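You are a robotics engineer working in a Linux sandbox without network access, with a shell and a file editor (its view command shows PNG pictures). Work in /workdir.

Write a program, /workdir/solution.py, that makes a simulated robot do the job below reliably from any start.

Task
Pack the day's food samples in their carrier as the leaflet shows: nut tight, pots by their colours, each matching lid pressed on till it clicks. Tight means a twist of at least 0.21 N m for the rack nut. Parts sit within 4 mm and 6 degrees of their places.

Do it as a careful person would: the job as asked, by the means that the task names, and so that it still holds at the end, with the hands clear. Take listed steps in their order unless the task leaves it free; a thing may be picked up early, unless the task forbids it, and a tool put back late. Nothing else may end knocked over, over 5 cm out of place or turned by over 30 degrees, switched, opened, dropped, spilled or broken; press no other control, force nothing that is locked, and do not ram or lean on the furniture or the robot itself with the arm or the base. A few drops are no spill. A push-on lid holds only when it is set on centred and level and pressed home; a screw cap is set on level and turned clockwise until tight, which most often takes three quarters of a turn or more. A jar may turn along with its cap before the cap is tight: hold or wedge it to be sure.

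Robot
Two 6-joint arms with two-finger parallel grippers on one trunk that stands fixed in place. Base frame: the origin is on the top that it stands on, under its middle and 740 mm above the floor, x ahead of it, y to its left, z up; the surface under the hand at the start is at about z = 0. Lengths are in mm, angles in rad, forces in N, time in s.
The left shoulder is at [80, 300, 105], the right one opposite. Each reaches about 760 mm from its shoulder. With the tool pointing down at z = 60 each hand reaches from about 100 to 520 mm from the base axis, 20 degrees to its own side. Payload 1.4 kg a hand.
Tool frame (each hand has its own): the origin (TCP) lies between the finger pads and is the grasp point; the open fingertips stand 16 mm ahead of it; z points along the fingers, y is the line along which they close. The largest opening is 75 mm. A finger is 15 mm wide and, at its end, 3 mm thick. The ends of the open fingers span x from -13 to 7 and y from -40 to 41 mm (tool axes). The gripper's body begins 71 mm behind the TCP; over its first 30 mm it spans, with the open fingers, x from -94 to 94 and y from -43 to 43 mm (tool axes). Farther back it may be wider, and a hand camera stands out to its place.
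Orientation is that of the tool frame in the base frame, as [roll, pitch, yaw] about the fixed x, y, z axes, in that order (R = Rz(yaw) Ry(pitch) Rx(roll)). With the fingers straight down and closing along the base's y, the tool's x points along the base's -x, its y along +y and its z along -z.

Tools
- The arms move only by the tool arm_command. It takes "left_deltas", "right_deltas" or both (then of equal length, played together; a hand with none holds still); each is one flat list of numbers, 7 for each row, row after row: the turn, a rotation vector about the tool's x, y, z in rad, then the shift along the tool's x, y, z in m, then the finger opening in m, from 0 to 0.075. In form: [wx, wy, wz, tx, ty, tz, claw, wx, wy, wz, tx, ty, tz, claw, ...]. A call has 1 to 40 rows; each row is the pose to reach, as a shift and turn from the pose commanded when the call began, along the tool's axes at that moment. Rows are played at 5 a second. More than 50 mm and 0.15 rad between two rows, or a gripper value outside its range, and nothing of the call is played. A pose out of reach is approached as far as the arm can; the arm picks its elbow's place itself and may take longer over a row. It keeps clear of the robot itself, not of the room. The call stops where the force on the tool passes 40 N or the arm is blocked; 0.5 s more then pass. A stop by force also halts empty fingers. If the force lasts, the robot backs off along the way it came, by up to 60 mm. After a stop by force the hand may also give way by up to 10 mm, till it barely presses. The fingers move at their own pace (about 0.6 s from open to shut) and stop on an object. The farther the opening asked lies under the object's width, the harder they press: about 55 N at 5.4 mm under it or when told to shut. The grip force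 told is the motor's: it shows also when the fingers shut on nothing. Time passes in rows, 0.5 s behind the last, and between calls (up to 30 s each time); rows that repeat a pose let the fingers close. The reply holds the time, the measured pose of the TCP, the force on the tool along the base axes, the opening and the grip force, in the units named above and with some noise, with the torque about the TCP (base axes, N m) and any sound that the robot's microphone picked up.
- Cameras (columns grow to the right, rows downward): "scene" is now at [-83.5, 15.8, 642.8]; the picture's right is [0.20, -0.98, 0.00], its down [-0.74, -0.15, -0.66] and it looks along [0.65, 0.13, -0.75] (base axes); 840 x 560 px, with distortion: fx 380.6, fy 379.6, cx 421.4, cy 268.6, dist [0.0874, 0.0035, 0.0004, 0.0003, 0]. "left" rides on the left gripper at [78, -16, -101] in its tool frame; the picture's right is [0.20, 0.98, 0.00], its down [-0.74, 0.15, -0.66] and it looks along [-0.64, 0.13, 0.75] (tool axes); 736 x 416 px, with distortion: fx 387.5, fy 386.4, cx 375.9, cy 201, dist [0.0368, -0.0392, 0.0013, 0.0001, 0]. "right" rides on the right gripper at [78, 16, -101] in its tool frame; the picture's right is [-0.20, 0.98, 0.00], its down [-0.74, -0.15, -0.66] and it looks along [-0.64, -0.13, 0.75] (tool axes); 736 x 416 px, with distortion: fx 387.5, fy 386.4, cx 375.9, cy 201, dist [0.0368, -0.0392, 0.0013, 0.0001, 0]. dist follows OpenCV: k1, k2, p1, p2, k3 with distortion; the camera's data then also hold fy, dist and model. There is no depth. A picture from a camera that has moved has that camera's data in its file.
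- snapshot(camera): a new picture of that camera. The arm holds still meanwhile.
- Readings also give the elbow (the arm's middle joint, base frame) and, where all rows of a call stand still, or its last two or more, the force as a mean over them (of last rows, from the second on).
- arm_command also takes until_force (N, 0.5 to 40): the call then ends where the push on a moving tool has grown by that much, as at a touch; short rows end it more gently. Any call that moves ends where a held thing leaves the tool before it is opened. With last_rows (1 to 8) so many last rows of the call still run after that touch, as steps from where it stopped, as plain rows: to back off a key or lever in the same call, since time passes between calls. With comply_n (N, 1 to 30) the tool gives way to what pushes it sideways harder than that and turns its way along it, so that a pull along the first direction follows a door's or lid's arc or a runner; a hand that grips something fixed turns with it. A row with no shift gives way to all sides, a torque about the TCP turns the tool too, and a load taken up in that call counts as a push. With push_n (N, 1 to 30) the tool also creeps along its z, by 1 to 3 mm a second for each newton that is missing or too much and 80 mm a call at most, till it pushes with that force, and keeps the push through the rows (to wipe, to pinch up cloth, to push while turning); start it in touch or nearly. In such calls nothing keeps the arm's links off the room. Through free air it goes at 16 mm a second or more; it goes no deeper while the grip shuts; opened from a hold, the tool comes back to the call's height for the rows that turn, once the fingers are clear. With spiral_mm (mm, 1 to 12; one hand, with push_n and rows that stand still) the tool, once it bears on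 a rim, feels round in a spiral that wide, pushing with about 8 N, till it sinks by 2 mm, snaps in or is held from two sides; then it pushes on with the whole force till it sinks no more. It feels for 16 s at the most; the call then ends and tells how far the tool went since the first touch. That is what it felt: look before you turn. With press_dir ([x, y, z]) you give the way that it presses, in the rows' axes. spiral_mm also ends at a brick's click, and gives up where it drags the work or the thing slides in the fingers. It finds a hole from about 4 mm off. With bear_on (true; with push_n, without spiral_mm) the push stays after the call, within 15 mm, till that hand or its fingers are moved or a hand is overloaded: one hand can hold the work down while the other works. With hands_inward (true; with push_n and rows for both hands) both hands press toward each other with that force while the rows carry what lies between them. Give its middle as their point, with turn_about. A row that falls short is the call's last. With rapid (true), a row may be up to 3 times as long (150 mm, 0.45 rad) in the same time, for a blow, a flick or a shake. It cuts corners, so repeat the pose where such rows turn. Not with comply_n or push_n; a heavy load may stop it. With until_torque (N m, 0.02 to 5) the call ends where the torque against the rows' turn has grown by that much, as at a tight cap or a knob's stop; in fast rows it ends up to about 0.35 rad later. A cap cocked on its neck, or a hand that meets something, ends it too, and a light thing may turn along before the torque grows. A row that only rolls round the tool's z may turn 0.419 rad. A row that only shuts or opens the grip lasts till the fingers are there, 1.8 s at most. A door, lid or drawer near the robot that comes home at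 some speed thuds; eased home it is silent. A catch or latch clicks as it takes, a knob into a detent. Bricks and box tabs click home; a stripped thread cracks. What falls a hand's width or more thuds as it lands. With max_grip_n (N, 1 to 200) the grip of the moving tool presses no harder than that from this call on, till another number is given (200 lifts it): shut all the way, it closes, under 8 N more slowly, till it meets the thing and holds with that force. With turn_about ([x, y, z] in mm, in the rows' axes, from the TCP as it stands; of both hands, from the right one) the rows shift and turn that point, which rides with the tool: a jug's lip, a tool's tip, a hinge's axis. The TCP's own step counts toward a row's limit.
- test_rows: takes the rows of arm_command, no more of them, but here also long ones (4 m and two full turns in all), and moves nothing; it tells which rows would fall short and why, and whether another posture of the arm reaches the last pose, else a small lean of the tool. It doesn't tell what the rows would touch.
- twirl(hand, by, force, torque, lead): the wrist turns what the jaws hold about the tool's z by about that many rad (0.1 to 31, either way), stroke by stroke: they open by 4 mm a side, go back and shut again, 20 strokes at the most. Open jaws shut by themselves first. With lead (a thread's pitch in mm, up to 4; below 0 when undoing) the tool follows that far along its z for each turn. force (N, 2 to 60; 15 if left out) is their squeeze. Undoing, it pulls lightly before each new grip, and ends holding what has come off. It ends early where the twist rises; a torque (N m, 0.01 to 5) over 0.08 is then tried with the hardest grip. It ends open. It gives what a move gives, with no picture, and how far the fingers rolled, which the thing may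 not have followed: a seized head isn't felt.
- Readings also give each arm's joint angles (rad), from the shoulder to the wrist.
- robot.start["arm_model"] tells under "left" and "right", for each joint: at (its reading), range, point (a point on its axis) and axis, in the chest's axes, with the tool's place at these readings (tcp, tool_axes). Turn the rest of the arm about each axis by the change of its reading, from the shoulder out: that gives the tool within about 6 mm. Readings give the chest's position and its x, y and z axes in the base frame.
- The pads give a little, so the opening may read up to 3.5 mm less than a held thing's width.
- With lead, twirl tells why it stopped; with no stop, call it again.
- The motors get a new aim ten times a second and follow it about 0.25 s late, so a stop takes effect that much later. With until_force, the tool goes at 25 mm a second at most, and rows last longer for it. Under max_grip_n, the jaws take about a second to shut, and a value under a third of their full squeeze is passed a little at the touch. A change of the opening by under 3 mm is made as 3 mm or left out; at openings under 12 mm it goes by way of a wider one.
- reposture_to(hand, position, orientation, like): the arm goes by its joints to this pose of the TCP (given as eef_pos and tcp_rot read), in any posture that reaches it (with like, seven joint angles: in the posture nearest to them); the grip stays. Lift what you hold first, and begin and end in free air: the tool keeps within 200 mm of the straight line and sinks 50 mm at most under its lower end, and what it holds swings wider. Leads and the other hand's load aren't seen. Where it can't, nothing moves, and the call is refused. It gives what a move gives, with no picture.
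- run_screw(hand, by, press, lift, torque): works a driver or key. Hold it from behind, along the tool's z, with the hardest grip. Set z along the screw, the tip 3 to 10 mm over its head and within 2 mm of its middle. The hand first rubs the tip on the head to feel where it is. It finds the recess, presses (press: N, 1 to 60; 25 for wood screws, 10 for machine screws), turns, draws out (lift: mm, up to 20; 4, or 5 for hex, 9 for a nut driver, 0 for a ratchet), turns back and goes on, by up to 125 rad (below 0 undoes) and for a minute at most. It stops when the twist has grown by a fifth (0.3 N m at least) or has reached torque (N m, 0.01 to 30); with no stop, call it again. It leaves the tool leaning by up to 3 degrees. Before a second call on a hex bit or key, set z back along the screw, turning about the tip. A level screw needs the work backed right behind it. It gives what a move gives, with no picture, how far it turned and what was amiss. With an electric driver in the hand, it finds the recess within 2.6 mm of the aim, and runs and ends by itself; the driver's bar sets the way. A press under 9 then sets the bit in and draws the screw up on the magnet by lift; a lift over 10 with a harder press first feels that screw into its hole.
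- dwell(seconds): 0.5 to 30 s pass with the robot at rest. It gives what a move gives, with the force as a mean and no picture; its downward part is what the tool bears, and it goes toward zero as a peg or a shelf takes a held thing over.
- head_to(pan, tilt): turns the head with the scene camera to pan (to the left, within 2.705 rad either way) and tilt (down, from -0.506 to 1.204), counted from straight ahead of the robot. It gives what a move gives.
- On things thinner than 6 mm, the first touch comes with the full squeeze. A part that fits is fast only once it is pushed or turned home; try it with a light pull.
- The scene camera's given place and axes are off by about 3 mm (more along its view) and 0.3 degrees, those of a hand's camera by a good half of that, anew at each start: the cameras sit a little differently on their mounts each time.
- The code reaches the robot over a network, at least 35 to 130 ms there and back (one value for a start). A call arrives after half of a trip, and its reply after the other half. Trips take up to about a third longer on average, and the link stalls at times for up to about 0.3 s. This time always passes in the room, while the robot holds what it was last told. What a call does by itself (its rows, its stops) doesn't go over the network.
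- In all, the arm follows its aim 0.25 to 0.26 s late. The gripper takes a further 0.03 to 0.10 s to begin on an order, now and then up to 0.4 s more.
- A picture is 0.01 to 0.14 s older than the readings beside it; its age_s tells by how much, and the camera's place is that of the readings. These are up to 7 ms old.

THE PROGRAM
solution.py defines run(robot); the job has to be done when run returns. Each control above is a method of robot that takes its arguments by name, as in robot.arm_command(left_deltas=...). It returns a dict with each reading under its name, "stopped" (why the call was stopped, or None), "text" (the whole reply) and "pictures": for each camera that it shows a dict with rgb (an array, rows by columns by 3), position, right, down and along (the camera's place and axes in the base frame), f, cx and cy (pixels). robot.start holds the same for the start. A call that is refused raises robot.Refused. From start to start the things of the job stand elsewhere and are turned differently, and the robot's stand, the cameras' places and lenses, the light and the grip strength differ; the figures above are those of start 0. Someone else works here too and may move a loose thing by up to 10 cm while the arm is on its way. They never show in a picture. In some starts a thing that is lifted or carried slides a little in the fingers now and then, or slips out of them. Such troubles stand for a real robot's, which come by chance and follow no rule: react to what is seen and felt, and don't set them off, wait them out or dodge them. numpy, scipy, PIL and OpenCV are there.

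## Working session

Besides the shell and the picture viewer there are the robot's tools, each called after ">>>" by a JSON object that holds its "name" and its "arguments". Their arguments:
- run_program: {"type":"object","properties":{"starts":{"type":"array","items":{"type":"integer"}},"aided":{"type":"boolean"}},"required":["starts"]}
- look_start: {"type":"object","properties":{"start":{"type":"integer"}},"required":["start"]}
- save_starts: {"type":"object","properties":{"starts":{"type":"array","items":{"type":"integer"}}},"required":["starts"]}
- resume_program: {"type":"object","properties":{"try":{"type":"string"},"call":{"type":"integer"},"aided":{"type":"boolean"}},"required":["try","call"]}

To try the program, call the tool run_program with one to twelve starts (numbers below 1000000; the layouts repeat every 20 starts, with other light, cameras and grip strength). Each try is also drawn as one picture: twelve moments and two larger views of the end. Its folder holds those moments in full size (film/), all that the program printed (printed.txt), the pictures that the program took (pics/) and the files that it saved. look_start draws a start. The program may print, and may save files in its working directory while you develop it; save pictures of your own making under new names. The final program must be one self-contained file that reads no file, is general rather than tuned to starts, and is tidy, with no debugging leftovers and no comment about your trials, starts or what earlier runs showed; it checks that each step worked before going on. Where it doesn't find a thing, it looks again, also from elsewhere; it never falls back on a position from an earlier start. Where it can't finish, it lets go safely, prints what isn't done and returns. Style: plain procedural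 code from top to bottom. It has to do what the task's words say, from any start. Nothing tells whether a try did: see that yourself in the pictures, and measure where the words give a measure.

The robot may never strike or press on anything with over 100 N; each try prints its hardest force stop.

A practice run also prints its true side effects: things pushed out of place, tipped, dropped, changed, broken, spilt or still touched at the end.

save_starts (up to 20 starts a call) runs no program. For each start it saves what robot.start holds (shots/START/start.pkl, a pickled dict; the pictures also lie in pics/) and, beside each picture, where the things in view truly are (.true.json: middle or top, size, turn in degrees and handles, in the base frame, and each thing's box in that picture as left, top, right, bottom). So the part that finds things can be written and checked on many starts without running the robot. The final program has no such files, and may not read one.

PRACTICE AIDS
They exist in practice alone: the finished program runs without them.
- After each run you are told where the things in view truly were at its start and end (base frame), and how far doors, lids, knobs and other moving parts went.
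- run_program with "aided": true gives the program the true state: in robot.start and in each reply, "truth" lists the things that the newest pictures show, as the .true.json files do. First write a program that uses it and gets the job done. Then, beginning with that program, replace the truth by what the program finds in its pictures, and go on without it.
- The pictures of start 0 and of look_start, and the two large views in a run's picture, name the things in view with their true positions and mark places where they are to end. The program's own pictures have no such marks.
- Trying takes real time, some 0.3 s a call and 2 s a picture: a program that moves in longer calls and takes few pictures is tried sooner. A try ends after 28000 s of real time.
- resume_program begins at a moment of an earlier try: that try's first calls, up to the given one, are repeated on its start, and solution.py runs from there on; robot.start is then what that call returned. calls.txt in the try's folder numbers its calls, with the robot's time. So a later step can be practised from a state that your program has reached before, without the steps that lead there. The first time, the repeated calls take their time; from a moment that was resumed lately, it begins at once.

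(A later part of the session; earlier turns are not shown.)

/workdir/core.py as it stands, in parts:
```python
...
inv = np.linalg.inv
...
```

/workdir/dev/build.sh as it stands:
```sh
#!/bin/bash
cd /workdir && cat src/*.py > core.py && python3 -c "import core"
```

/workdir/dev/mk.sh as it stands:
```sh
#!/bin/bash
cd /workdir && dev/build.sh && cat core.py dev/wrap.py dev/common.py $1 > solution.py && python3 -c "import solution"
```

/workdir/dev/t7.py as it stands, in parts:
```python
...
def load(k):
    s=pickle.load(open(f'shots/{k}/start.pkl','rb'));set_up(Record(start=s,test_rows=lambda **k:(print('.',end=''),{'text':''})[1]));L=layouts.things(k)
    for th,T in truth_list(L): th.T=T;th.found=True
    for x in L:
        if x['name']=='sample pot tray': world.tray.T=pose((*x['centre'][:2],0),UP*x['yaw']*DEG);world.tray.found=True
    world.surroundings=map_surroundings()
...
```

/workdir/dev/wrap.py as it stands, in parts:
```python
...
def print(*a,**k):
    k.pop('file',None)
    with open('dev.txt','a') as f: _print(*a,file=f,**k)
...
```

View /workdir/v/m.png

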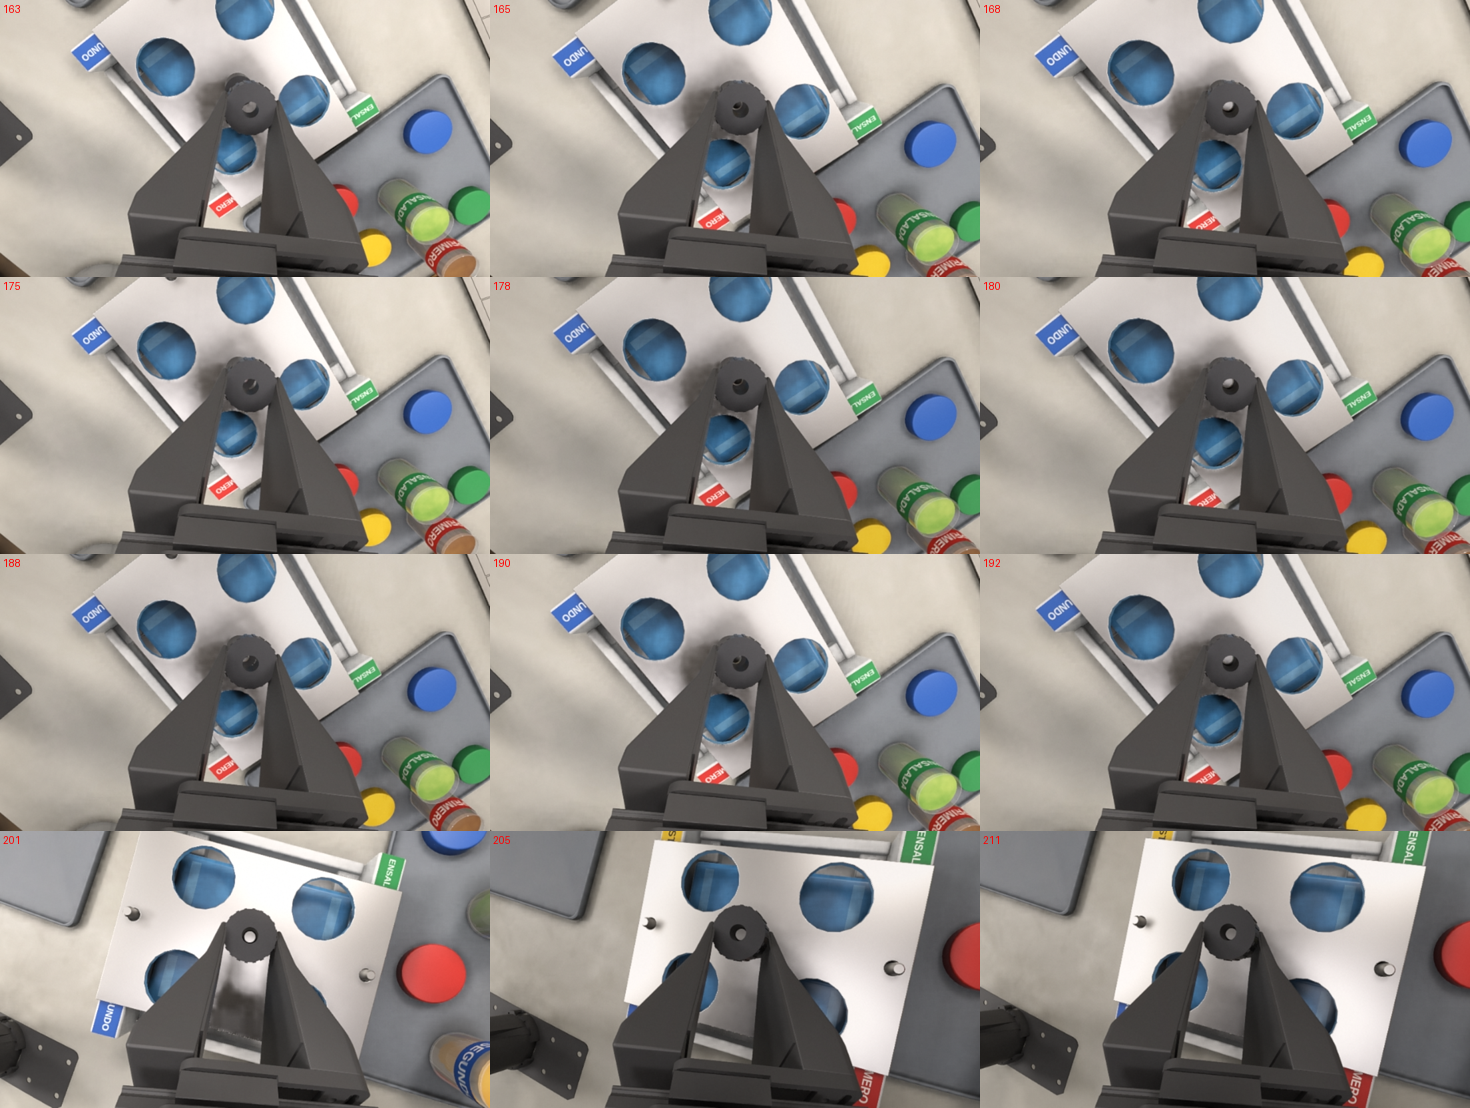

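```bash
cd /workdir; cp solution.py /tmp/clean_v1.py; cat dev/common.py; dev/mk.sh dev/x0.py
```

```text
_rehearse,_come_down,_lower_in,_move,_stow,_tighten,_survey,_set_down,_let_go,_find,_jiggle,_press,_run,_pick_up,_search=rehearse,come_down,lower_in,move,stow,tighten,survey,set_down,let_go,find,jiggle,press,run,pick_up,search
def rehearse(arm,aim,clear,last,tol,check):
    def chk():
        T=raised(aim(),last);a=where(arm)[:3,3]-T[:3,3];check();T=raised(aim(),last);d=bearing(arm,T[:3,3])[0]
        R=np.array([spoke(d),spoke(d+np.pi/2),UP]);print('    rehearse at %.0f: track'%last,(R@a).round(1),'miss',(R@(where(arm)[:3,3]-T[:3,3])).round(1),'rot',(twist_of(where(arm)@inv(T))[3:]/DEG).round(1),'trim',(arm.trim*1e3).round())
    _rehearse(arm,aim,clear,last,tol,chk)
def show(p):
    a=p.arm;f=lambda T:'r%3.0f h%4.0f'%(bearing(a,T[:3,3])[1],wrap(heading_of(T)-bearing(a,T[:3,3])[0])/DEG)
    print('PLAN',p.thing.name,a.name,'open',p.opening,'lean %2.0f shift %2.0f z%2.0f'%(np.arcsin(p.grasp[2,0])/-DEG,p.grasp[0,3],p.grasp[2,3]),'pick',f(p.pick),'put',f(p.put),'cost %.1f tip %.0f top %.0f'%(p.cost,p.way.tip/DEG,p.way.poses[:,2,3].max()),'' if p.seat.parent is not None else 'RELAY')
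def tline(th):
    t=truth_of(th);return '%s: true %s z%s yaw %s tilt %s'%(th.name,t['centre'][:2],t['foot_top_z'],t['yaw'],t['tilt']) if t else th.name+': no truth'
def tr(*ths):
    for th in ths: print('   ',tline(th),'est',(where(th)[:3,3]).round(1),'yaw %.1f'%(yaw_of(where(th))/DEG))
def ft(arm,r): print('   F',r[arm.name+'_force'],'M',r[arm.name+'_ft_torque'],'w',r[arm.name+'_width'],'ff',r[arm.name+'_finger_force'],'tcp',where(arm)[:3,3].round(1))
def move(p): checkpoint('plan');show(p);_move(p)
def pick_up(p): _pick_up(p);print('  gripped',p.arm.width);checkpoint('gripped')
def lower_in(arm,T,asked):
    left=_lower_in(arm,T,asked);print('  lower_in left %.1f'%left,'off',(where(arm)[:3,3]-T[:3,3]).round(1));return left
def set_down(arm,seat,heading):
    ok=_set_down(arm,seat,heading)
    if not ok: print('STUCK',arm.held.name);tr(arm.held);checkpoint('stuck')
    return ok
def jiggle(arm,T,radius): print('JIGGLE',arm.held.name,radius);checkpoint('jiggle');_jiggle(arm,T,radius)
def press(arm,q,point,force):
    r=_press(arm,q,point,force);print('  press',force,r[arm.name+'_force'],((arm.q-q)*1e3).round());return r
def let_go(arm,parent):
    th=arm.held;seat=arm.plan.seat;_let_go(arm,parent);T=inv(seat.T)@relate(th,seat.parent)[0]
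    print('  placed',T[:3,3].round(1),'tilt %.1f'%(tilt_of(T)/DEG),'SITS' if sits(th,seat) else 'NOT SEATED',tline(th))
def find(th): print('FIND',th.name);checkpoint('find');_find(th);tr(th)
def search(view,th,*a,**k):
    _fits.clear();r=_search(view,th,*a,**k);print('  look search',view.camera.name,th.name,r,sorted(['%.2f/%.1f'%(f.merit,f.share) for f in _fits if f])[::-1][:3]);return r
_drive=drive
def tighten():
    global drive
    checkpoint('tighten');a,l,h=plan_strokes();print('TIGHTEN',a.name,round(l/DEG),round(np.ptp(h)/DEG));tw=[]
    def drive(arm,w):
        r=_drive(arm,w)
        if arm.opening==0: tw.append(r[arm.name+'_ft_torque'][2])
        return r
    try: _tighten()
    finally: drive=_drive;print('  twists',tw,'z %.1f'%world.nut.T[2,3],world.nut.tight);tr(world.nut,world.carrier)
def survey():
    _survey();checkpoint('surveyed')
    for th in world.things:
        t=truth_of(th)
        if not th.found or t and norm(where(th)[:2,3]-t['centre'][:2])>8: print('SURVEY',th.name,th.found,where(th)[:3,3],t)
def run(robot):
    robot=_Proxy(robot)
    try: _run(robot)
    except Exception: _err()
    finish(robot)
def resumed(robot,path,then=None):
    global set_up,survey
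    set_up=lambda r:resume_from(r,path);survey=then or (lambda:None)
    robot=_Proxy(robot)
    try: _run(robot)
    except Exception: _err()
    finish(robot)
_slant_in=slant_in
def slant_in(arm,seat,heading):
    a=_slant_in(arm,seat,heading);r=world.robot.log[-1][3];P=place_of(seat);far=np.sign(P[:3,0]@(P-arm.foot)[:3,3]);print('  lower_in slanted: off',((inv(P)@where(arm.held))[:3,3]*(far,far,1)).round(1),'F',r[arm.name+'_force']);return a
_notice=keep_track
def keep_track(*a):
    m=_notice(*a)
    if m: print('NOTICED',[t.name for t in m])
    return m
```

>>> {"name": "run_program", "arguments": {"starts": [131], "aided": true}}

```text
start 131: the program ran to its end; ended at 1141 s after 443 calls; force stops 0; side effects: none; picture: runs/036_start131/film.png
truly, at the start (base frame, mm): sample carrier middle [299.0, 122.0, 53.0], turned 89.0 degrees; cold pack middle [248.0, 368.0, 15.0], turned -88.0 degrees; cold pack middle [320.0, 370.0, 15.0], turned -88.0 degrees; pot rack middle [430.0, 374.0, 33.0], turned -88.0 degrees; lentil sample pot middle [375.0, -189.0, 37.0], turned -88.0 degrees; omelette sample pot middle [243.0, -114.0, 37.0], turned -88.0 degrees; salad sample pot middle [373.0, -109.0, 37.0], turned -88.0 degrees; custard sample pot middle [246.0, -194.0, 37.0], turned -88.0 degrees; rack nut middle [229.0, -59.0, 11.0], turned 3.0 degrees; red pot lid middle [306.0, -71.0, 10.0], turned -88.0 degrees; blue pot lid middle [441.0, -56.0, 10.0], turned -88.0 degrees; green pot lid middle [445.0, -186.0, 10.0], turned -88.0 degrees; yellow pot lid middle [309.0, -156.0, 10.0], turned -88.0 degrees; cold pack tray middle [360.0, 372.0, 6.0], turned -88.0 degrees; red napkin middle [323.0, -395.0, 25.0], its own corners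 [[270.0, -303.0, 6.0], [270.0, -448.0, 7.0], [350.0, -487.0, 49.0], [384.0, -307.0, 6.0]], 35% lying open; cane basket middle [295.0, -378.0, 20.0], turned -90.0 degrees
truly, at the end (base frame, mm): sample carrier middle [299.0, 122.0, 53.0], turned 89.0 degrees; cold pack middle [259.0, 121.0, 21.0], turned -91.0 degrees; cold pack middle [339.0, 120.0, 21.0], turned -91.0 degrees; pot rack middle [298.0, 122.0, 71.0], turned -91.0 degrees; lentil sample pot middle [257.0, 76.0, 65.0], turned -50.0 degrees; omelette sample pot middle [258.0, 169.0, 65.0], turned -50.0 degrees; salad sample pot middle [337.0, 75.0, 65.0], turned -12.0 degrees; custard sample pot middle [340.0, 166.0, 65.0], turned -13.0 degrees; rack nut middle [299.0, 122.0, 98.0], turned -7.0 degrees; red pot lid middle [257.0, 76.0, 97.0], turned -77.0 degrees; blue pot lid middle [258.0, 169.0, 97.0], turned -94.0 degrees; green pot lid middle [337.0, 75.0, 97.0], turned 12.0 degrees; yellow pot lid middle [340.0, 166.0, 97.0], turned -19.0 degrees; red napkin middle [323.0, -395.0, 25.0], its own corners [[270.0, -303.0, 6.0], [270.0, -448.0, 7.0], [350.0, -487.0, 49.0], [384.0, -307.0, 6.0]], 35% lying open; cane basket middle [295.0, -378.0, 20.0], turned -90.0 degrees; cold pack tray middle [360.0, 372.0, 6.0], turned -88.0 degrees
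```

```bash
cd /workdir; cat dev/p.sh; awk '/PLAN nut/,/twists/' runs/036_start131/dev.txt | cut -c1-260 | head -70; echo; for r in runs/03[1-4]_*; do awk '/PLAN nut/,/placed/' $r/dev.txt | grep -E 'PLAN|lower_in|placed|JIGGLE' | cut -c1-120 | tr '\n' ' ' | sed -e 's/  */ /g' -e 's/pick r.*cost//' | cut -c1-250; echo; done
```

```text
#!/bin/bash
# short view of a run's printout:  p.sh NNN[_startK] [grep -v pattern] [width]
for f in /workdir/runs/$1/dev.txt; do echo "#### $(basename $(dirname $f))"
sed -e 's/np.float64//g' -e 's/\([0-9]\.[0-9][0-9]\)[0-9]*/\1/g' -e "s/'centre': //g; s/'foot_top_z': //g; s/  */ /g; s/\.0\([], ]\)/\1/g" $f | grep -v -E "${2:-^ look|^== |rehearse|^ press|gripped|lower_in}" | cut -c1-${3:-220}; done
PLAN nut left open 42 lean 30 shift -5 z19 pick r388 h  21 put r290 h   5 cost 3.3 tip 0 top 142 
  look 115 left: rack 0.95/0.1 1.0,0.2 | rlid 0.96/0.9 0.2,0.0 | blid 0.91/1.0 0.5,0.1 | glid 0.84/0.4 0.1,0.1 | ylid 0.92/0.4 0.1,0.0 | rpot 0.85/0.9 0.3,0.1 | bpot 0.92/0.6 0.3,0.1 | gpot 0.72/0.3 0.1,0.0 | ypot 0.84/0.7 0.2,0.1 | nut 0.97/1.0 0.1,0.0 | ptra
  look 117 left: rack 1.00/0.1 0.1,0.1 | rlid 0.94/0.8 0.0,0.0 | blid 0.83/0.8 0.1,0.1 | glid 0.92/0.4 0.1,0.1 | ylid 0.96/0.4 0.1,0.0 | rpot 0.78/0.8 0.1,0.1 | bpot 0.75/0.5 0.1,0.0 | gpot 0.77/0.3 0.0,0.0 | ypot 0.89/0.6 0.5,0.3 | nut 0.95/1.0 0.0,0.0 | ptra
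    rehearse at 20: track [-1.  -0.3  4. ] miss [-1.1 -0.4  3.9] rot [-0.5 -0.1  0.1] trim [-2.  6. -4. -3.  0. -0.]
  look 119 left: rlid 1.00/0.4 0.4,0.0 | blid 0.85/0.5 0.2,0.0 | glid 0.88/0.4 0.1,0.1 | ylid 0.83/0.4 0.1,0.0 | rpot 0.78/0.7 0.2,0.0 | bpot 0.67/0.4 0.0,0.1 | ypot 0.82/0.4 0.1,0.1 | nut 0.95/1.0 0.1,0.0 | ptray 0.91/0.5 0.2,0.1
    rehearse at 0: track [ 1.3 -0.1  0.2] miss [1.1 0.2 0.1] rot [ 0.  -0.1  0.2] trim [-1.  2.  1. -5.  5.  3.]
  gripped 26.7
== checkpoint 120 gripped t=310 cpu 43
  look 122 left: rack 0.96/0.4 1.0,0.1 | rlid 1.00/0.5 0.3,0.0 | blid 0.98/1.0 0.1,0.0 | glid 0.95/0.3 0.1,0.0 | ylid 1.00/1.0 0.1,0.0 | rpot 0.72/0.9 0.1,0.1 | gpot 0.86/1.0 0.1,0.0 | nut 1.00/0.8 0.6,0.1 | ptray 0.96/0.3 0.2,0.1
  look 124 left: rack 0.92/0.5 0.8,0.1 | rlid 1.00/0.9 0.1,0.0 | blid 1.00/0.8 0.1,0.0 | glid 0.95/0.3 0.1,0.0 | ylid 1.00/1.0 0.0,0.0 | rpot 0.72/0.9 0.0,0.0 | gpot 0.92/1.0 0.0,0.0 | nut 0.98/0.8 0.1,0.0 | ptray 1.00/0.3 0.1,0.0
    rehearse at 19: track [-0.8  0.7 -3.1] miss [-1.1  1.1 -3.5] rot [0.4 0.4 0.2] trim [-0. -2. -6. -2.  4.  2.]
  look 126 left: rack 0.84/0.5 0.1,0.0 | rlid 1.00/0.8 0.1,0.0 | blid 0.98/0.8 0.0,0.0 | glid 0.95/0.3 0.1,0.0 | ylid 1.00/1.0 0.0,0.0 | rpot 0.70/0.9 0.0,0.0 | gpot 0.87/1.0 0.0,0.0 | nut 1.00/0.8 0.0,0.0 | ptray 1.00/0.3 0.1,0.0
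    rehearse at 12: track [0.5 0.5 1.5] miss [0.4 0.5 1.5] rot [-0.1 -0.1  0.1] trim [-3. -2. -1. -5.  3.  1.]
  lower_in left 0.2 off [ 0.5 -0.6  0.2]
  look 131 left: rack 0.96/0.3 1.2,0.2 | rlid 0.97/0.5 0.1,0.0 | blid 0.98/1.0 0.0,0.0 | glid 0.95/0.3 0.1,0.0 | ylid 1.00/1.0 0.1,0.0 | rpot 0.71/0.9 0.0,0.0 | gpot 0.85/1.0 0.0,0.0 | nut 0.83/1.0 0.4,0.3 | ptray 1.00/0.3 0.1,0.0
  placed [-0.  -0.2 -0. ] tilt 0.1 SITS nut: true [299.0, 122.0] z[98.0, 112.0] yaw 16.0 tilt 0
== checkpoint 131 tighten t=332 cpu 45
TIGHTEN left 0 204
  look 133 left: rack 1.00/0.4 0.5,0.1 | nut 0.81/1.0 0.8,0.1
  look 135 left: rack 1.00/0.4 0.3,0.1 | nut 0.68/1.0 0.1,0.1
    rehearse at 32: track [0.9 1.  0.7] miss [1.  1.2 0.8] rot [-0.1 -0.4 -0. ] trim [-2. -1.  0. -2.  3. -4.]
  look 142 left: rack 0.99/0.4 0.5,0.1 | nut 0.53/1.0 0.1,0.2
  look 148 left: rack 1.00/0.4 0.3,0.0 | nut 0.57/1.0 0.1,0.1
  look 154 left: rack 0.99/0.4 0.1,0.1 | nut 0.59/1.0 0.1,0.1
  look 160 left: rack 1.00/0.4 0.2,0.1 | nut 0.56/1.0 0.0,0.0
  look 166 left: rack 0.99/0.4 0.3,0.1 | nut 0.60/1.0 0.0,0.1
  look 172 left: rack 1.00/0.4 0.5,0.1 | !!nut 0.53/1.0 0.0,0.0
  look 178 left: rack 1.00/0.4 0.2,0.2 | nut 0.51/1.0 0.1,0.1
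  look 184 left: rack 1.00/0.4 0.2,0.1 | nut 0.53/1.0 0.1,0.1
  look 190 left: rack 1.00/0.4 0.5,0.1 | !!nut 0.48/1.0 0.0,0.0
  look 206 left: rack 1.00/0.4 0.2,0.1 | nut 0.59/0.8 0.1,0.0
  look 221 left: rack 0.97/0.4 0.7,0.1 | blid 0.98/1.0 0.5,0.1 | glid 0.97/1.0 0.2,0.0 | bpot 0.73/0.6 0.2,0.0 | nut 0.67/0.9 0.1,0.0 | ptray 0.85/0.5 0.5,0.1
  twists [0.04, 0.1, 0.1, 0.08, 0.03, 0.08, -0.03, -0.02, 0.05, 0.07, 0.07, 0.08, 0.04, 0.02, 0.12, 0.07, 0.06, 0.06, 0.07, 0.04, 0.11, 0.04, 0.06, 0.03, 0.05, 0.08, 0.11, 0.25, 0.38, 0.46] z 91.2 True

PLAN nut right open 42 lean 5 shift -1 z19  1.2 tip 0 top 141 lower_in left 5.7 off [-2.3 -2.7 5.7] JIGGLE nut 2 lower_in left -0.8 off [ 1.6 -0.6 -0.8] placed [-0.1 0.2 -0.1] tilt 0.3 SITS nut: true [263.0, -19.0] z[98.0, 112.0] yaw -150.0 tilt 0 

PLAN nut right open 42 lean 10 shift -2 z19  1.2 tip 0 top 142 lower_in left -0.1 off [-0.3 0.3 -0.1] placed [-0.2 -0.5 0.6] tilt 0.4 SITS nut: true [303.0, 17.0] z[98.0, 112.0] yaw -91.0 tilt 0 

PLAN nut right open 42 lean 15 shift -3 z19  1.9 tip 0 top 142 lower_in left 6.8 off [-1.5 -1.7 6.8] JIGGLE nut 2 lower_in left 0.5 off [-0. -0.5 0.5] placed [0.3 0.3 0.7] tilt 0.2 SITS nut: true [381.0, 19.0] z[98.0, 112.0] yaw -120.0 tilt 0 

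PLAN nut right open 42 lean 10 shift -2 z19  1.7 tip 0 top 142 lower_in left -0.0 off [-0.7 0.2 -0. ] placed [-0.2 -0.3 -0.1] tilt 0.1 SITS nut: true [233.0, 27.0] z[98.0, 112.0] yaw -81.0 tilt 0 

PLAN nut right open 42 lean 5 shift -1 z19  0.7 tip 0 top 142 lower_in left 5.5 off [-0.1 -1.3 5.5] JIGGLE nut 2 lower_in left -0.5 off [ 0.1 0.3 -0.5] placed [-0.1 0.2 -0. ] tilt 0.5 SITS nut: true [166.0, 16.0] z[98.0, 112.0] yaw -79.0 tilt 0 

PLAN nut right open 42 lean 10 shift -2 z19  2.1 tip 0 top 142 lower_in left -0.3 off [-0. -0.3 -0.3] placed [-0.1 0.2 -0.2] tilt 0.2 SITS nut: true [279.0, 32.0] z[98.0, 112.0] yaw 60.0 tilt 0 

PLAN nut left open 42 lean 15 shift -3 z19  1.8 tip 0 top 142 lower_in left 6.1 off [-1.8 1.2 6.1] JIGGLE nut 2 lower_in left -0.2 off [-0.4 -1.2 -0.2] placed [-0.4 0.8 0.6] tilt 0.8 SITS nut: true [363.0, 102.0] z[98.0, 112.0] yaw -93.0 tilt 0 


PLAN nut right open 42 lean 5 shift -1 z19  1.4 tip 0 top 141 lower_in left 5.5 off [-1. -1.6 5.5] JIGGLE nut 2 lower_in left -0.7 off [ 1.2 -0.7 -0.7] placed [-0.1 0. -0.4] tilt 0.7 SITS nut: true [264.0, -19.0] z[98.0, 112.0] yaw 151.0 tilt 0 

PLAN nut right open 42 lean 15 shift -3 z19  5.3 tip 0 top 142 

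PLAN nut left open 42 lean 15 shift -3 z19  2.2 tip 8 top 142 lower_in left 6.1 off [-1.6 2. 6.1] JIGGLE nut 2 lower_in left 0.2 off [-0.8 -1.5 0.2] placed [-0.3 0. 0.7] tilt 0.7 SITS nut: true [363.0, 102.0] z[98.0, 112.0] yaw 103.0 tilt 0 

PLAN nut right open 42 lean 10 shift -2 z19  3.3 tip 6 top 143 lower_in left 2.3 off [-0. 0.3 2.3] placed [-1.2 0.4 3.1] tilt 1.0 SITS nut: true [258.0, 10.0] z[98.0, 112.0] yaw -156.0 tilt 0 

PLAN nut right open 42 lean 10 shift -2 z19  3.8 tip 2 top 142 lower_in left -0.5 off [-0.4 -0.1 -0.5] placed [ 0. -0.4 -0.1] tilt 0.3 SITS nut: true [338.0, -22.0] z[98.0, 112.0] yaw 79.0 tilt 0 

PLAN nut right open 42 lean 5 shift -1 z19  4.8 tip 0 top 144 

PLAN nut left open 42 lean 25 shift -4 z19  1.7 tip 0 top 142 lower_in left 0.1 off [ 0.2 -0.1 0.1] placed [ 0.2 -0. 0.1] tilt 0.0 SITS nut: true [363.0, 102.0] z[98.0, 112.0] yaw -53.0 tilt 0 

PLAN nut right open 42 lean 10 shift -2 z19  1.0 tip 0 top 142 lower_in left 0.2 off [-0.1 0.4 0.2] placed [ 0.4 -0.5 0.5] tilt 0.0 SITS nut: true [258.0, 10.0] z[98.0, 112.0] yaw -100.0 tilt 0 

PLAN nut right open 42 lean 15 shift -3 z19  2.8 tip 0 top 142 lower_in left 0.0 off [-0.1 -0.4 0. ] placed [-0.4 -0.5 0.5] tilt 0.3 SITS nut: true [338.0, -22.0] z[98.0, 112.0] yaw -172.0 tilt 0 

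PLAN nut right open 42 lean 5 shift -1 z19  2.2 tip 0 top 141 lower_in left 5.9 off [-0.6 -1.9 5.9] JIGGLE nut 2 lower_in left 6.1 off [ 0.2 -2. 6.1] JIGGLE nut 4 lower_in left 0.2 off [0. 0.1 0.2] placed [ 0.6 -0.2 0.8] tilt 0.4 SITS nut: true [245.

PLAN nut right open 42 lean 0 shift -0 z18  1.0 tip 0 top 141 lower_in left 6.2 off [-2.3 -0.6 6.2] JIGGLE nut 2 lower_in left 0.2 off [0.4 0.3 0.2] placed [0.8 0.8 1.2] tilt 0.9 SITS nut: true [263.0, -19.0] z[98.0, 112.0] yaw 135.0 tilt 0 

PLAN nut right open 42 lean 5 shift -1 z19  1.3 tip 0 top 141 lower_in left -0.4 off [-0.1 0.3 -0.4] placed [ 0.3 -0.1 0.5] tilt 0.3 SITS nut: true [255.0, -27.0] z[98.0, 112.0] yaw -134.0 tilt 0 

PLAN nut left open 42 lean 10 shift -2 z19  2.8 tip 0 top 142 lower_in left 0.1 off [0.1 0.5 0.1] placed [-0.5 -0.2 0.6] tilt 0.3 SITS nut: true [282.0, 60.0] z[98.0, 112.0] yaw 20.0 tilt 0 

PLAN nut right open 42 lean 10 shift -2 z19  0.9 tip 0 top 142 lower_in left 6.2 off [-1.1 -2.2 6.2] JIGGLE nut 2 lower_in left -0.0 off [-0.3 0.3 -0. ] placed [ 0.2 -0.2 0.3] tilt 0.3 SITS nut: true [279.0, 32.0] z[98.0, 112.0] yaw 41.0 tilt 0 

PLAN nut right open 42 lean 5 shift -1 z19  1.1 tip 0 top 141 lower_in left 6.4 off [-2.1 -1.2 6.4] JIGGLE nut 2 lower_in left 0.7 off [ 0.8 -0.5 0.7] placed [-0.6 -0.6 1.1] tilt 0.9 SITS nut: true [235.0, 13.0] z[98.0, 112.0] yaw -85.0 tilt 0 

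PLAN nut left open 42 lean 10 shift -2 z25  4.4 tip 0 top 148 lower_in left 5.0 off [-2.4 1.5 5. ] JIGGLE nut 2 lower_in left -1.1 off [-0.3 -1.6 -1.1] placed [-0.2 -0.2 -0.4] tilt 0.2 SITS nut: true [324.0, 18.0] z[98.0, 112.0] yaw -98.0 tilt 0 

PLAN nut right open 42 lean 10 shift -2 z19  1.2 tip 0 top 142 lower_in left 0.1 off [-0. -0.3 0.1] placed [0.2 0.4 0.5] tilt 0.1 SITS nut: true [298.0, 24.0] z[98.0, 112.0] yaw -86.0 tilt 0 

PLAN nut right open 42 lean 10 shift -2 z19  1.0 tip 0 top 142 lower_in left 6.4 off [ 0.1 -2. 6.4] JIGGLE nut 2 lower_in left -0.4 off [-0.2 0.2 -0.4] placed [ 0.4 -0.4 0.5] tilt 0.4 SITS nut: true [268.0, 24.0] z[98.0, 112.0] yaw -104.0 tilt 0 

PLAN nut left open 42 lean 5 shift -1 z19  4.8 tip 0 top 148 lower_in left 5.7 off [-1.2 -1.2 5.7] JIGGLE nut 2 lower_in left -0.4 off [ 0.8 0.2 -0.4] placed [ 0. -0.1 0.3] tilt 0.2 SITS nut: true [276.0, 4.0] z[98.0, 112.0] yaw -14.0 tilt 0 

PLAN nut left open 42 lean 30 shift -5 z19  3.4 tip 0 top 142 lower_in left 0.6 off [1.1 0.4 0.6] placed [ 0.1 -0.2 0. ] tilt 0.1 SITS nut: true [299.0, 122.0] z[98.0, 112.0] yaw 13.0 tilt 0 

PLAN nut left open 42 lean 5 shift -1 z19  1.4 tip 0 top 142 lower_in left 5.4 off [-1.4 0.8 5.4] JIGGLE nut 2 lower_in left -0.5 off [ 0.1 -1.4 -0.5] placed [-0.1 -0.2 0.1] tilt 0.5 SITS nut: true [327.0, 125.0] z[98.0, 112.0] yaw -170.0 tilt 0 

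PLAN nut right open 42 lean 10 shift -2 z19  1.0 tip 0 top 142 lower_in left 5.9 off [-1. -0.9 5.9] JIGGLE nut 2 lower_in left -0.4 off [ 1.3 -0.3 -0.4] placed [ 0.1 -0.1 0.1] tilt 0.1 SITS nut: true [303.0, 17.0] z[98.0, 112.0] yaw -105.0 tilt 0 

PLAN nut right open 42 lean 15 shift -3 z19  1.9 tip 0 top 142 lower_in left -0.3 off [ 0.8 -0.5 -0.3] placed [-0.3 -0.3 -0.2] tilt 0.6 SITS nut: true [381.0, 19.0] z[98.0, 112.0] yaw -105.0 tilt 0 

PLAN nut right open 42 lean 10 shift -2 z19  1.2 tip 0 top 142 lower_in left 6.2 off [-1.7 -0.3 6.2] JIGGLE nut 2 lower_in left 0.1 off [0.4 0.3 0.1] placed [ 0.3 -0.5 0.6] tilt 0.3 SITS nut: true [233.0, 27.0] z[98.0, 112.0] yaw -88.0 tilt 0 
```

```bash
cd /workdir; cat > dev/probe.py <<'E'
import numpy as np
def run(robot):
    s=robot.start
    print({k:s[k] for k in s if k.startswith('left') and 'joint' not in k}, s.get('stopped'), s.get('heard'))
    for cam in ('left','scene'):
        r=robot.snapshot(camera=cam)
        for t in r['truth']:
            if t['name'] in('rack nut','sample carrier','pot rack'): print(cam,{k:t[k] for k in t if k in('name','centre','yaw','tilt','foot_top_z')})
E
cp dev/probe.py solution.py
```

```text
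(no output)
```

>>> {"name": "resume_program", "arguments": {"try": "035_start131", "call": 141, "aided": true}}

```text
start 131: the program ran to its end; ended at 366 s after 2 calls; force stops 0; side effects: rack nut is still touched; picture: runs/037_start131/film.png
truly, at the start (base frame, mm): sample carrier middle [299.0, 122.0, 53.0], turned 89.0 degrees; cold pack middle [248.0, 368.0, 15.0], turned -88.0 degrees; cold pack middle [320.0, 370.0, 15.0], turned -88.0 degrees; pot rack middle [430.0, 374.0, 33.0], turned -88.0 degrees; lentil sample pot middle [375.0, -189.0, 37.0], turned -88.0 degrees; omelette sample pot middle [243.0, -114.0, 37.0], turned -88.0 degrees; salad sample pot middle [373.0, -109.0, 37.0], turned -88.0 degrees; custard sample pot middle [246.0, -194.0, 37.0], turned -88.0 degrees; rack nut middle [229.0, -59.0, 11.0], turned 3.0 degrees; red pot lid middle [306.0, -71.0, 10.0], turned -88.0 degrees; blue pot lid middle [441.0, -56.0, 10.0], turned -88.0 degrees; green pot lid middle [445.0, -186.0, 10.0], turned -88.0 degrees; yellow pot lid middle [309.0, -156.0, 10.0], turned -88.0 degrees; cold pack tray middle [360.0, 372.0, 6.0], turned -88.0 degrees; red napkin middle [323.0, -395.0, 25.0], its own corners [[270.0, -303.0, 6.0], [270.0, -448.0, 7.0], [350.0, -487.0, 49.0], [384.0, -307.0, 6.0]], 35% lying open; cane basket middle [295.0, -378.0, 20.0], turned -90.0 degrees
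truly, at the end (base frame, mm): sample carrier middle [299.0, 122.0, 53.0], turned 89.0 degrees; cold pack middle [259.0, 124.0, 21.0], turned -91.0 degrees; cold pack middle [338.0, 121.0, 21.0], turned -91.0 degrees; pot rack middle [298.0, 122.0, 71.0], turned -91.0 degrees; lentil sample pot middle [375.0, -189.0, 37.0], turned -88.0 degrees; omelette sample pot middle [243.0, -114.0, 37.0], turned -88.0 degrees; salad sample pot middle [373.0, -109.0, 37.0], turned -88.0 degrees; custard sample pot middle [246.0, -194.0, 37.0], turned -88.0 degrees; rack nut middle [299.0, 122.0, 105.0], turned 46.0 degrees; red pot lid middle [306.0, -71.0, 10.0], turned -88.0 degrees; blue pot lid middle [441.0, -56.0, 10.0], turned -88.0 degrees; green pot lid middle [445.0, -186.0, 10.0], turned -88.0 degrees; yellow pot lid middle [309.0, -156.0, 10.0], turned -88.0 degrees; red napkin middle [323.0, -395.0, 25.0], its own corners [[270.0, -303.0, 6.0], [270.0, -448.0, 7.0], [350.0, -487.0, 49.0], [384.0, -307.0, 6.0]], 35% lying open; cane basket middle [295.0, -378.0, 20.0], turned -90.0 degrees; sample pot tray middle [348.0, -120.0, 5.0], turned -88.0 degrees
{'left_eef_pos': [295.5, 118.1, 118.0], 'left_tcp_rot': [-3.133, -0.419, 0.744], 'left_force': [2.2, -0.8, 2.5], 'left_ft_torque': [-0.22, 0.06, -0.08], 'left_width': 25.9, 'left_finger_force': 38.0, 'left_elbow': [91.0, 249.9, 366.0]} None None
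left {'name': 'sample carrier', 'centre': [299.0, 122.0, 53.0], 'yaw': 89.0, 'tilt': 0, 'foot_top_z': [0.0, 105.0]}
left {'name': 'pot rack', 'centre': [298.0, 122.0, 71.0], 'yaw': -91.0, 'tilt': 0, 'foot_top_z': [50.0, 91.0]}
left {'name': 'rack nut', 'centre': [299.0, 122.0, 105.0], 'yaw': 46.0, 'tilt': 0, 'foot_top_z': [98.0, 113.0]}
scene {'name': 'sample carrier', 'centre': [299.0, 122.0, 53.0], 'yaw': 89.0, 'tilt': 0, 'foot_top_z': [0.0, 105.0]}
scene {'name': 'pot rack', 'centre': [298.0, 122.0, 71.0], 'yaw': -91.0, 'tilt': 0, 'foot_top_z': [50.0, 91.0]}
scene {'name': 'rack nut', 'centre': [299.0, 122.0, 105.0], 'yaw': 46.0, 'tilt': 0, 'foot_top_z': [98.0, 113.0]}
```

>>> {"name": "resume_program", "arguments": {"try": "035_start131", "call": 168, "aided": true}}

```text
start 131: the program ran to its end; ended at 429 s after 2 calls; force stops 0; side effects: rack nut is still touched; picture: runs/038_start131/film.png
truly, at the start (base frame, mm): sample carrier middle [299.0, 122.0, 53.0], turned 89.0 degrees; cold pack middle [248.0, 368.0, 15.0], turned -88.0 degrees; cold pack middle [320.0, 370.0, 15.0], turned -88.0 degrees; pot rack middle [430.0, 374.0, 33.0], turned -88.0 degrees; lentil sample pot middle [375.0, -189.0, 37.0], turned -88.0 degrees; omelette sample pot middle [243.0, -114.0, 37.0], turned -88.0 degrees; salad sample pot middle [373.0, -109.0, 37.0], turned -88.0 degrees; custard sample pot middle [246.0, -194.0, 37.0], turned -88.0 degrees; rack nut middle [229.0, -59.0, 11.0], turned 3.0 degrees; red pot lid middle [306.0, -71.0, 10.0], turned -88.0 degrees; blue pot lid middle [441.0, -56.0, 10.0], turned -88.0 degrees; green pot lid middle [445.0, -186.0, 10.0], turned -88.0 degrees; yellow pot lid middle [309.0,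 -156.0, 10.0], turned -88.0 degrees; cold pack tray middle [360.0, 372.0, 6.0], turned -88.0 degrees; red napkin middle [323.0, -395.0, 25.0], its own corners [[270.0, -303.0, 6.0], [270.0, -448.0, 7.0], [350.0, -487.0, 49.0], [384.0, -307.0, 6.0]], 35% lying open; cane basket middle [295.0, -378.0, 20.0], turned -90.0 degrees
truly, at the end (base frame, mm): sample carrier middle [287.0, 115.0, 53.0], turned 90.0 degrees; cold pack middle [247.0, 115.0, 21.0], turned -90.0 degrees; cold pack middle [327.0, 114.0, 21.0], turned -90.0 degrees; pot rack middle [287.0, 114.0, 71.0], turned -90.0 degrees; lentil sample pot middle [375.0, -189.0, 37.0], turned -88.0 degrees; omelette sample pot middle [243.0, -114.0, 37.0], turned -88.0 degrees; salad sample pot middle [373.0, -109.0, 37.0], turned -88.0 degrees; custard sample pot middle [246.0, -194.0, 37.0], turned -88.0 degrees; rack nut middle [287.0, 115.0, 105.0], turned 44.0 degrees; red pot lid middle [306.0, -71.0, 10.0], turned -88.0 degrees; blue pot lid middle [441.0, -56.0, 10.0], turned -88.0 degrees; green pot lid middle [445.0, -186.0, 10.0], turned -88.0 degrees; yellow pot lid middle [309.0, -156.0, 10.0], turned -88.0 degrees; red napkin middle [323.0, -395.0, 25.0], its own corners [[270.0, -303.0, 6.0], [270.0, -448.0, 7.0], [350.0, -487.0, 49.0], [384.0, -307.0, 6.0]], 35% lying open; cane basket middle [295.0, -378.0, 20.0], turned -90.0 degrees; sample pot tray middle [348.0, -120.0, 5.0], turned -88.0 degrees
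{'left_eef_pos': [284.7, 111.9, 119.8], 'left_tcp_rot': [-3.117, -0.389, 0.745], 'left_force': [-1.2, 8.3, -14.5], 'left_ft_torque': [-0.16, -0.37, -0.05], 'left_width': 25.7, 'left_finger_force': 37.2, 'left_elbow': [90.0, 246.9, 366.0]} None None
left {'name': 'sample carrier', 'centre': [287.0, 115.0, 53.0], 'yaw': 90.0, 'tilt': 0, 'foot_top_z': [0.0, 105.0]}
left {'name': 'pot rack', 'centre': [287.0, 114.0, 71.0], 'yaw': -90.0, 'tilt': 0, 'foot_top_z': [50.0, 91.0]}
left {'name': 'rack nut', 'centre': [287.0, 115.0, 105.0], 'yaw': 44.0, 'tilt': 0, 'foot_top_z': [98.0, 113.0]}
scene {'name': 'sample carrier', 'centre': [287.0, 115.0, 53.0], 'yaw': 90.0, 'tilt': 0, 'foot_top_z': [0.0, 105.0]}
scene {'name': 'pot rack', 'centre': [287.0, 114.0, 71.0], 'yaw': -90.0, 'tilt': 0, 'foot_top_z': [50.0, 91.0]}
scene {'name': 'rack nut', 'centre': [287.0, 115.0, 106.0], 'yaw': 44.0, 'tilt': 0, 'foot_top_z': [98.0, 113.0]}
```

```bash
cd /workdir; python - <<'E'
import pickle,json,numpy as np
from scipy.spatial.transform import Rotation as R
log=pickle.load(open('runs/036_start131/log.pkl','rb'))
for n,name,k,r in log:
    if 118<=n<=131: print(n,name,r['left_eef_pos'],r['left_tcp_rot'],r['left_force'],r['left_width'])
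def cam(p):
    j=json.load(open(p));T=np.eye(4);T[:3,3]=j['position'];T[:3,:3]=np.transpose([j['right'],j['down'],j['along']]);return T
r=[x for x in log if x[0]==126][0][3]
import glob
T=np.eye(4);T[:3,3]=[397.5,294,127.9]
s=pickle.load(open('runs/036_start131/state_131.pkl','rb'));M=s['left'].mount
for n in (155,158,160,163,165,168,175,178,180,188,190,192,201,205):
    T=cam(f'runs/035_start131/pics/{n:03d}_left.json')@np.linalg.inv(M);print(n,T[:3,3].round(1),R.from_matrix(T[:3,:3]).as_euler('xyz').round(3))
E
```

```text
118 arm_command [224.8, -59.4, 26.4] [-3.124, 0.523, 2.365] [-0.3, 1.9, 0.3] 41.5Traceback (most recent call last):
  File "<stdin>", line 5, in <module>
KeyError: 'left_eef_pos'
```

```bash
cd /workdir; python - <<'E'
import pickle,json,numpy as np
from scipy.spatial.transform import Rotation as R
log=pickle.load(open('runs/036_start131/log.pkl','rb'))
for n,name,k,r in log:
    if 118<=n<=131 and name!='snapshot': print(n,name,r['left_eef_pos'],r['left_tcp_rot'],r['left_force'],r['left_width'])
def cam(p):
    j=json.load(open(p));T=np.eye(4);T[:3,3]=j['position'];T[:3,:3]=np.transpose([j['right'],j['down'],j['along']]);return T
s=pickle.load(open('runs/036_start131/state_131.pkl','rb'));M=s['left'].mount
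for n in (155,158,160,163,165,168,175,178,180,188,190,192,201,205):
    T=cam(f'runs/035_start131/pics/{n:03d}_left.json')@np.linalg.inv(M);print(n,T[:3,3].round(1),R.from_matrix(T[:3,:3]).as_euler('xyz').round(3))
E
ls runs/036_start131/pics | grep -E '^1[3-6].*left.png' | tr '\n' ' '
```

```text
118 arm_command [224.8, -59.4, 26.4] [-3.124, 0.523, 2.365] [-0.3, 1.9, 0.3] 41.5
120 arm_command [224.9, -59.4, 26.6] [-3.124, 0.523, 2.363] [0.7, 0.9, -0.7] 26.7
121 arm_command [297.1, 121.0, 153.2] [-3.127, 0.529, 2.573] [-0.8, 0.5, -0.8] 26.7
123 arm_command [296.3, 124.7, 133.0] [-3.133, 0.51, 2.587] [-0.9, 0.1, -0.5] 26.7
125 arm_command [297.2, 123.3, 131.0] [-3.13, 0.522, 2.586] [-0.6, 0.8, 0.4] 26.7
127 arm_command [296.8, 122.5, 117.6] [-3.129, 0.515, 2.583] [0.4, 0.6, 1.9] 26.7
128 arm_command [296.9, 122.7, 117.6] [-3.129, 0.515, 2.583] [-0.5, 0.5, 0.6] 26.7
129 arm_command [296.9, 122.6, 117.6] [-3.129, 0.515, 2.583] [-0.4, 0.9, -0.2] 41.7
130 arm_command [298.2, 121.7, 152.1] [-3.129, 0.52, 2.583] [-0.9, 0.9, -2.7] 41.7
155 [220.  -62.   72.2] [ 3.126e+00 -4.080e-01  1.000e-03]
158 [220.8 -61.5  47.6] [ 3.123 -0.412  0.007]
160 [220.1 -61.3  26.6] [ 3.132e+00 -4.100e-01  2.000e-03]
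163 [294.8 116.4 151.4] [-3.129 -0.41   0.743]
165 [295.1 119.7 133.5] [-3.124 -0.421  0.751]
168 [293.8 118.5 125.5] [-3.131 -0.416  0.747]
175 [293.8 119.  150.7] [-3.134 -0.414  0.748]
178 [291.  117.7 134.4] [-3.127 -0.422  0.751]
180 [291.  117.1 126.4] [-3.13  -0.42   0.741]
188 [290.6 117.3 147.9] [-3.128 -0.425  0.751]
190 [289.1 115.9 133.8] [-3.128 -0.432  0.753]
192 [287.5 114.6 126.9] [-3.128 -0.429  0.752]
201 [254.1  40.5 124.2] [-2.785 -0.647 -0.024]
205 [242.3  42.3 107.7] [-2.687 -0.589 -0.106]
138_left.png 141_left.png 143_left.png 146_left.png 149_left.png 151_left.png 153_left.png 159_left.png 161_left.png 163_left.png 
```

```bash
cd /workdir; ls runs/036_start131/state_1*; cat dev/v.py | head -50; cat dev/t25.py
```

```text
runs/036_start131/state_113.pkl
runs/036_start131/state_120.pkl
runs/036_start131/state_131.pkl
"""v.py RUN call call ... : replay the look of these calls offline and draw the outlines -> v/m.png"""
import sys,glob; sys.path.insert(0,'/workdir/dev'); sys.path.insert(0,'/workdir')
from t1 import *
from PIL import Image
def rundir(run): return glob.glob('/workdir/runs/%s*'%run)[0]
def load_look(run,n):
    d=rundir(run);looks=sorted(glob.glob(d+'/look_*.pkl'),key=lambda f:int(f.split('_')[-1][:-4]));pics=sorted(glob.glob(d+'/pics/*.png'),key=lambda f:int(f.split('/')[-1].split('_')[0]))
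    f=pics[len(pics)-len(looks)+looks.index(d+'/look_%03d.pkl'%n)]
    st,cam,pic=pickle.load(open(d+'/look_%03d.pkl'%n,'rb'));assert cam in f,f
    vars(world).clear();vars(world).update(pickle.loads(st));pic['rgb']=np.array(Image.open(f).convert('RGB'))
    for t in world.things: vars(t).setdefault('sure',True);vars(t).setdefault('not_at',[])
    world.robot=Record(snapshot=lambda camera:{'pictures':{cam:pic}})
    return world.scene if cam=='scene' else getattr(world,cam).camera
def sheet(ims,cols=2,out='/workdir/v/m.png'):
    h=max(i.shape[0] for i in ims);w=max(i.shape[1] for i in ims);W=np.zeros((h*((len(ims)+cols-1)//cols),w*min(cols,len(ims)),3),np.uint8)
    for k,i in enumerate(ims): W[k//cols*h:k//cols*h+i.shape[0],k%cols*w:k%cols*w+i.shape[1]]=i
    cv2.imwrite(out,W[...,::-1])
if __name__=='__main__':
    ims=[];crop=None;args=sys.argv[2:]
    if args[0].startswith('c'): crop=list(map(int,args[0][1:].split(',')));args=args[1:]
    for n in map(int,args):
        v=look(load_look(sys.argv[1],n));print(n,{k:x for k,x in v.shows.items() if x is not None});im=overlay(v,2)
        im=im[2*crop[1]:2*crop[3],2*crop[0]:2*crop[2]].copy() if crop else cv2.resize(im,None,fx=.5,fy=.5,interpolation=cv2.INTER_AREA)
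        cv2.putText(im,str(n),(4,16),0,.5,(255,0,255),1);ims.append(im)
    sheet(ims,3 if crop else 2)
"""t25.py RUN name call... : replay looks, print the correction of one thing"""
import sys; sys.path.insert(0,'/workdir/dev'); sys.path.insert(0,'/workdir')
from v import *
for n in map(int,sys.argv[3:]):
    cam=load_look(sys.argv[1],n);th=[t for t in world.things if t.name==sys.argv[2]][0];T0=th.T.copy();v=look(cam)
    d=twist_of(inv(T0)@th.T);print(n,v.shows[th.name],d[:3].round(1),(d[3:]/DEG).round(1))
```

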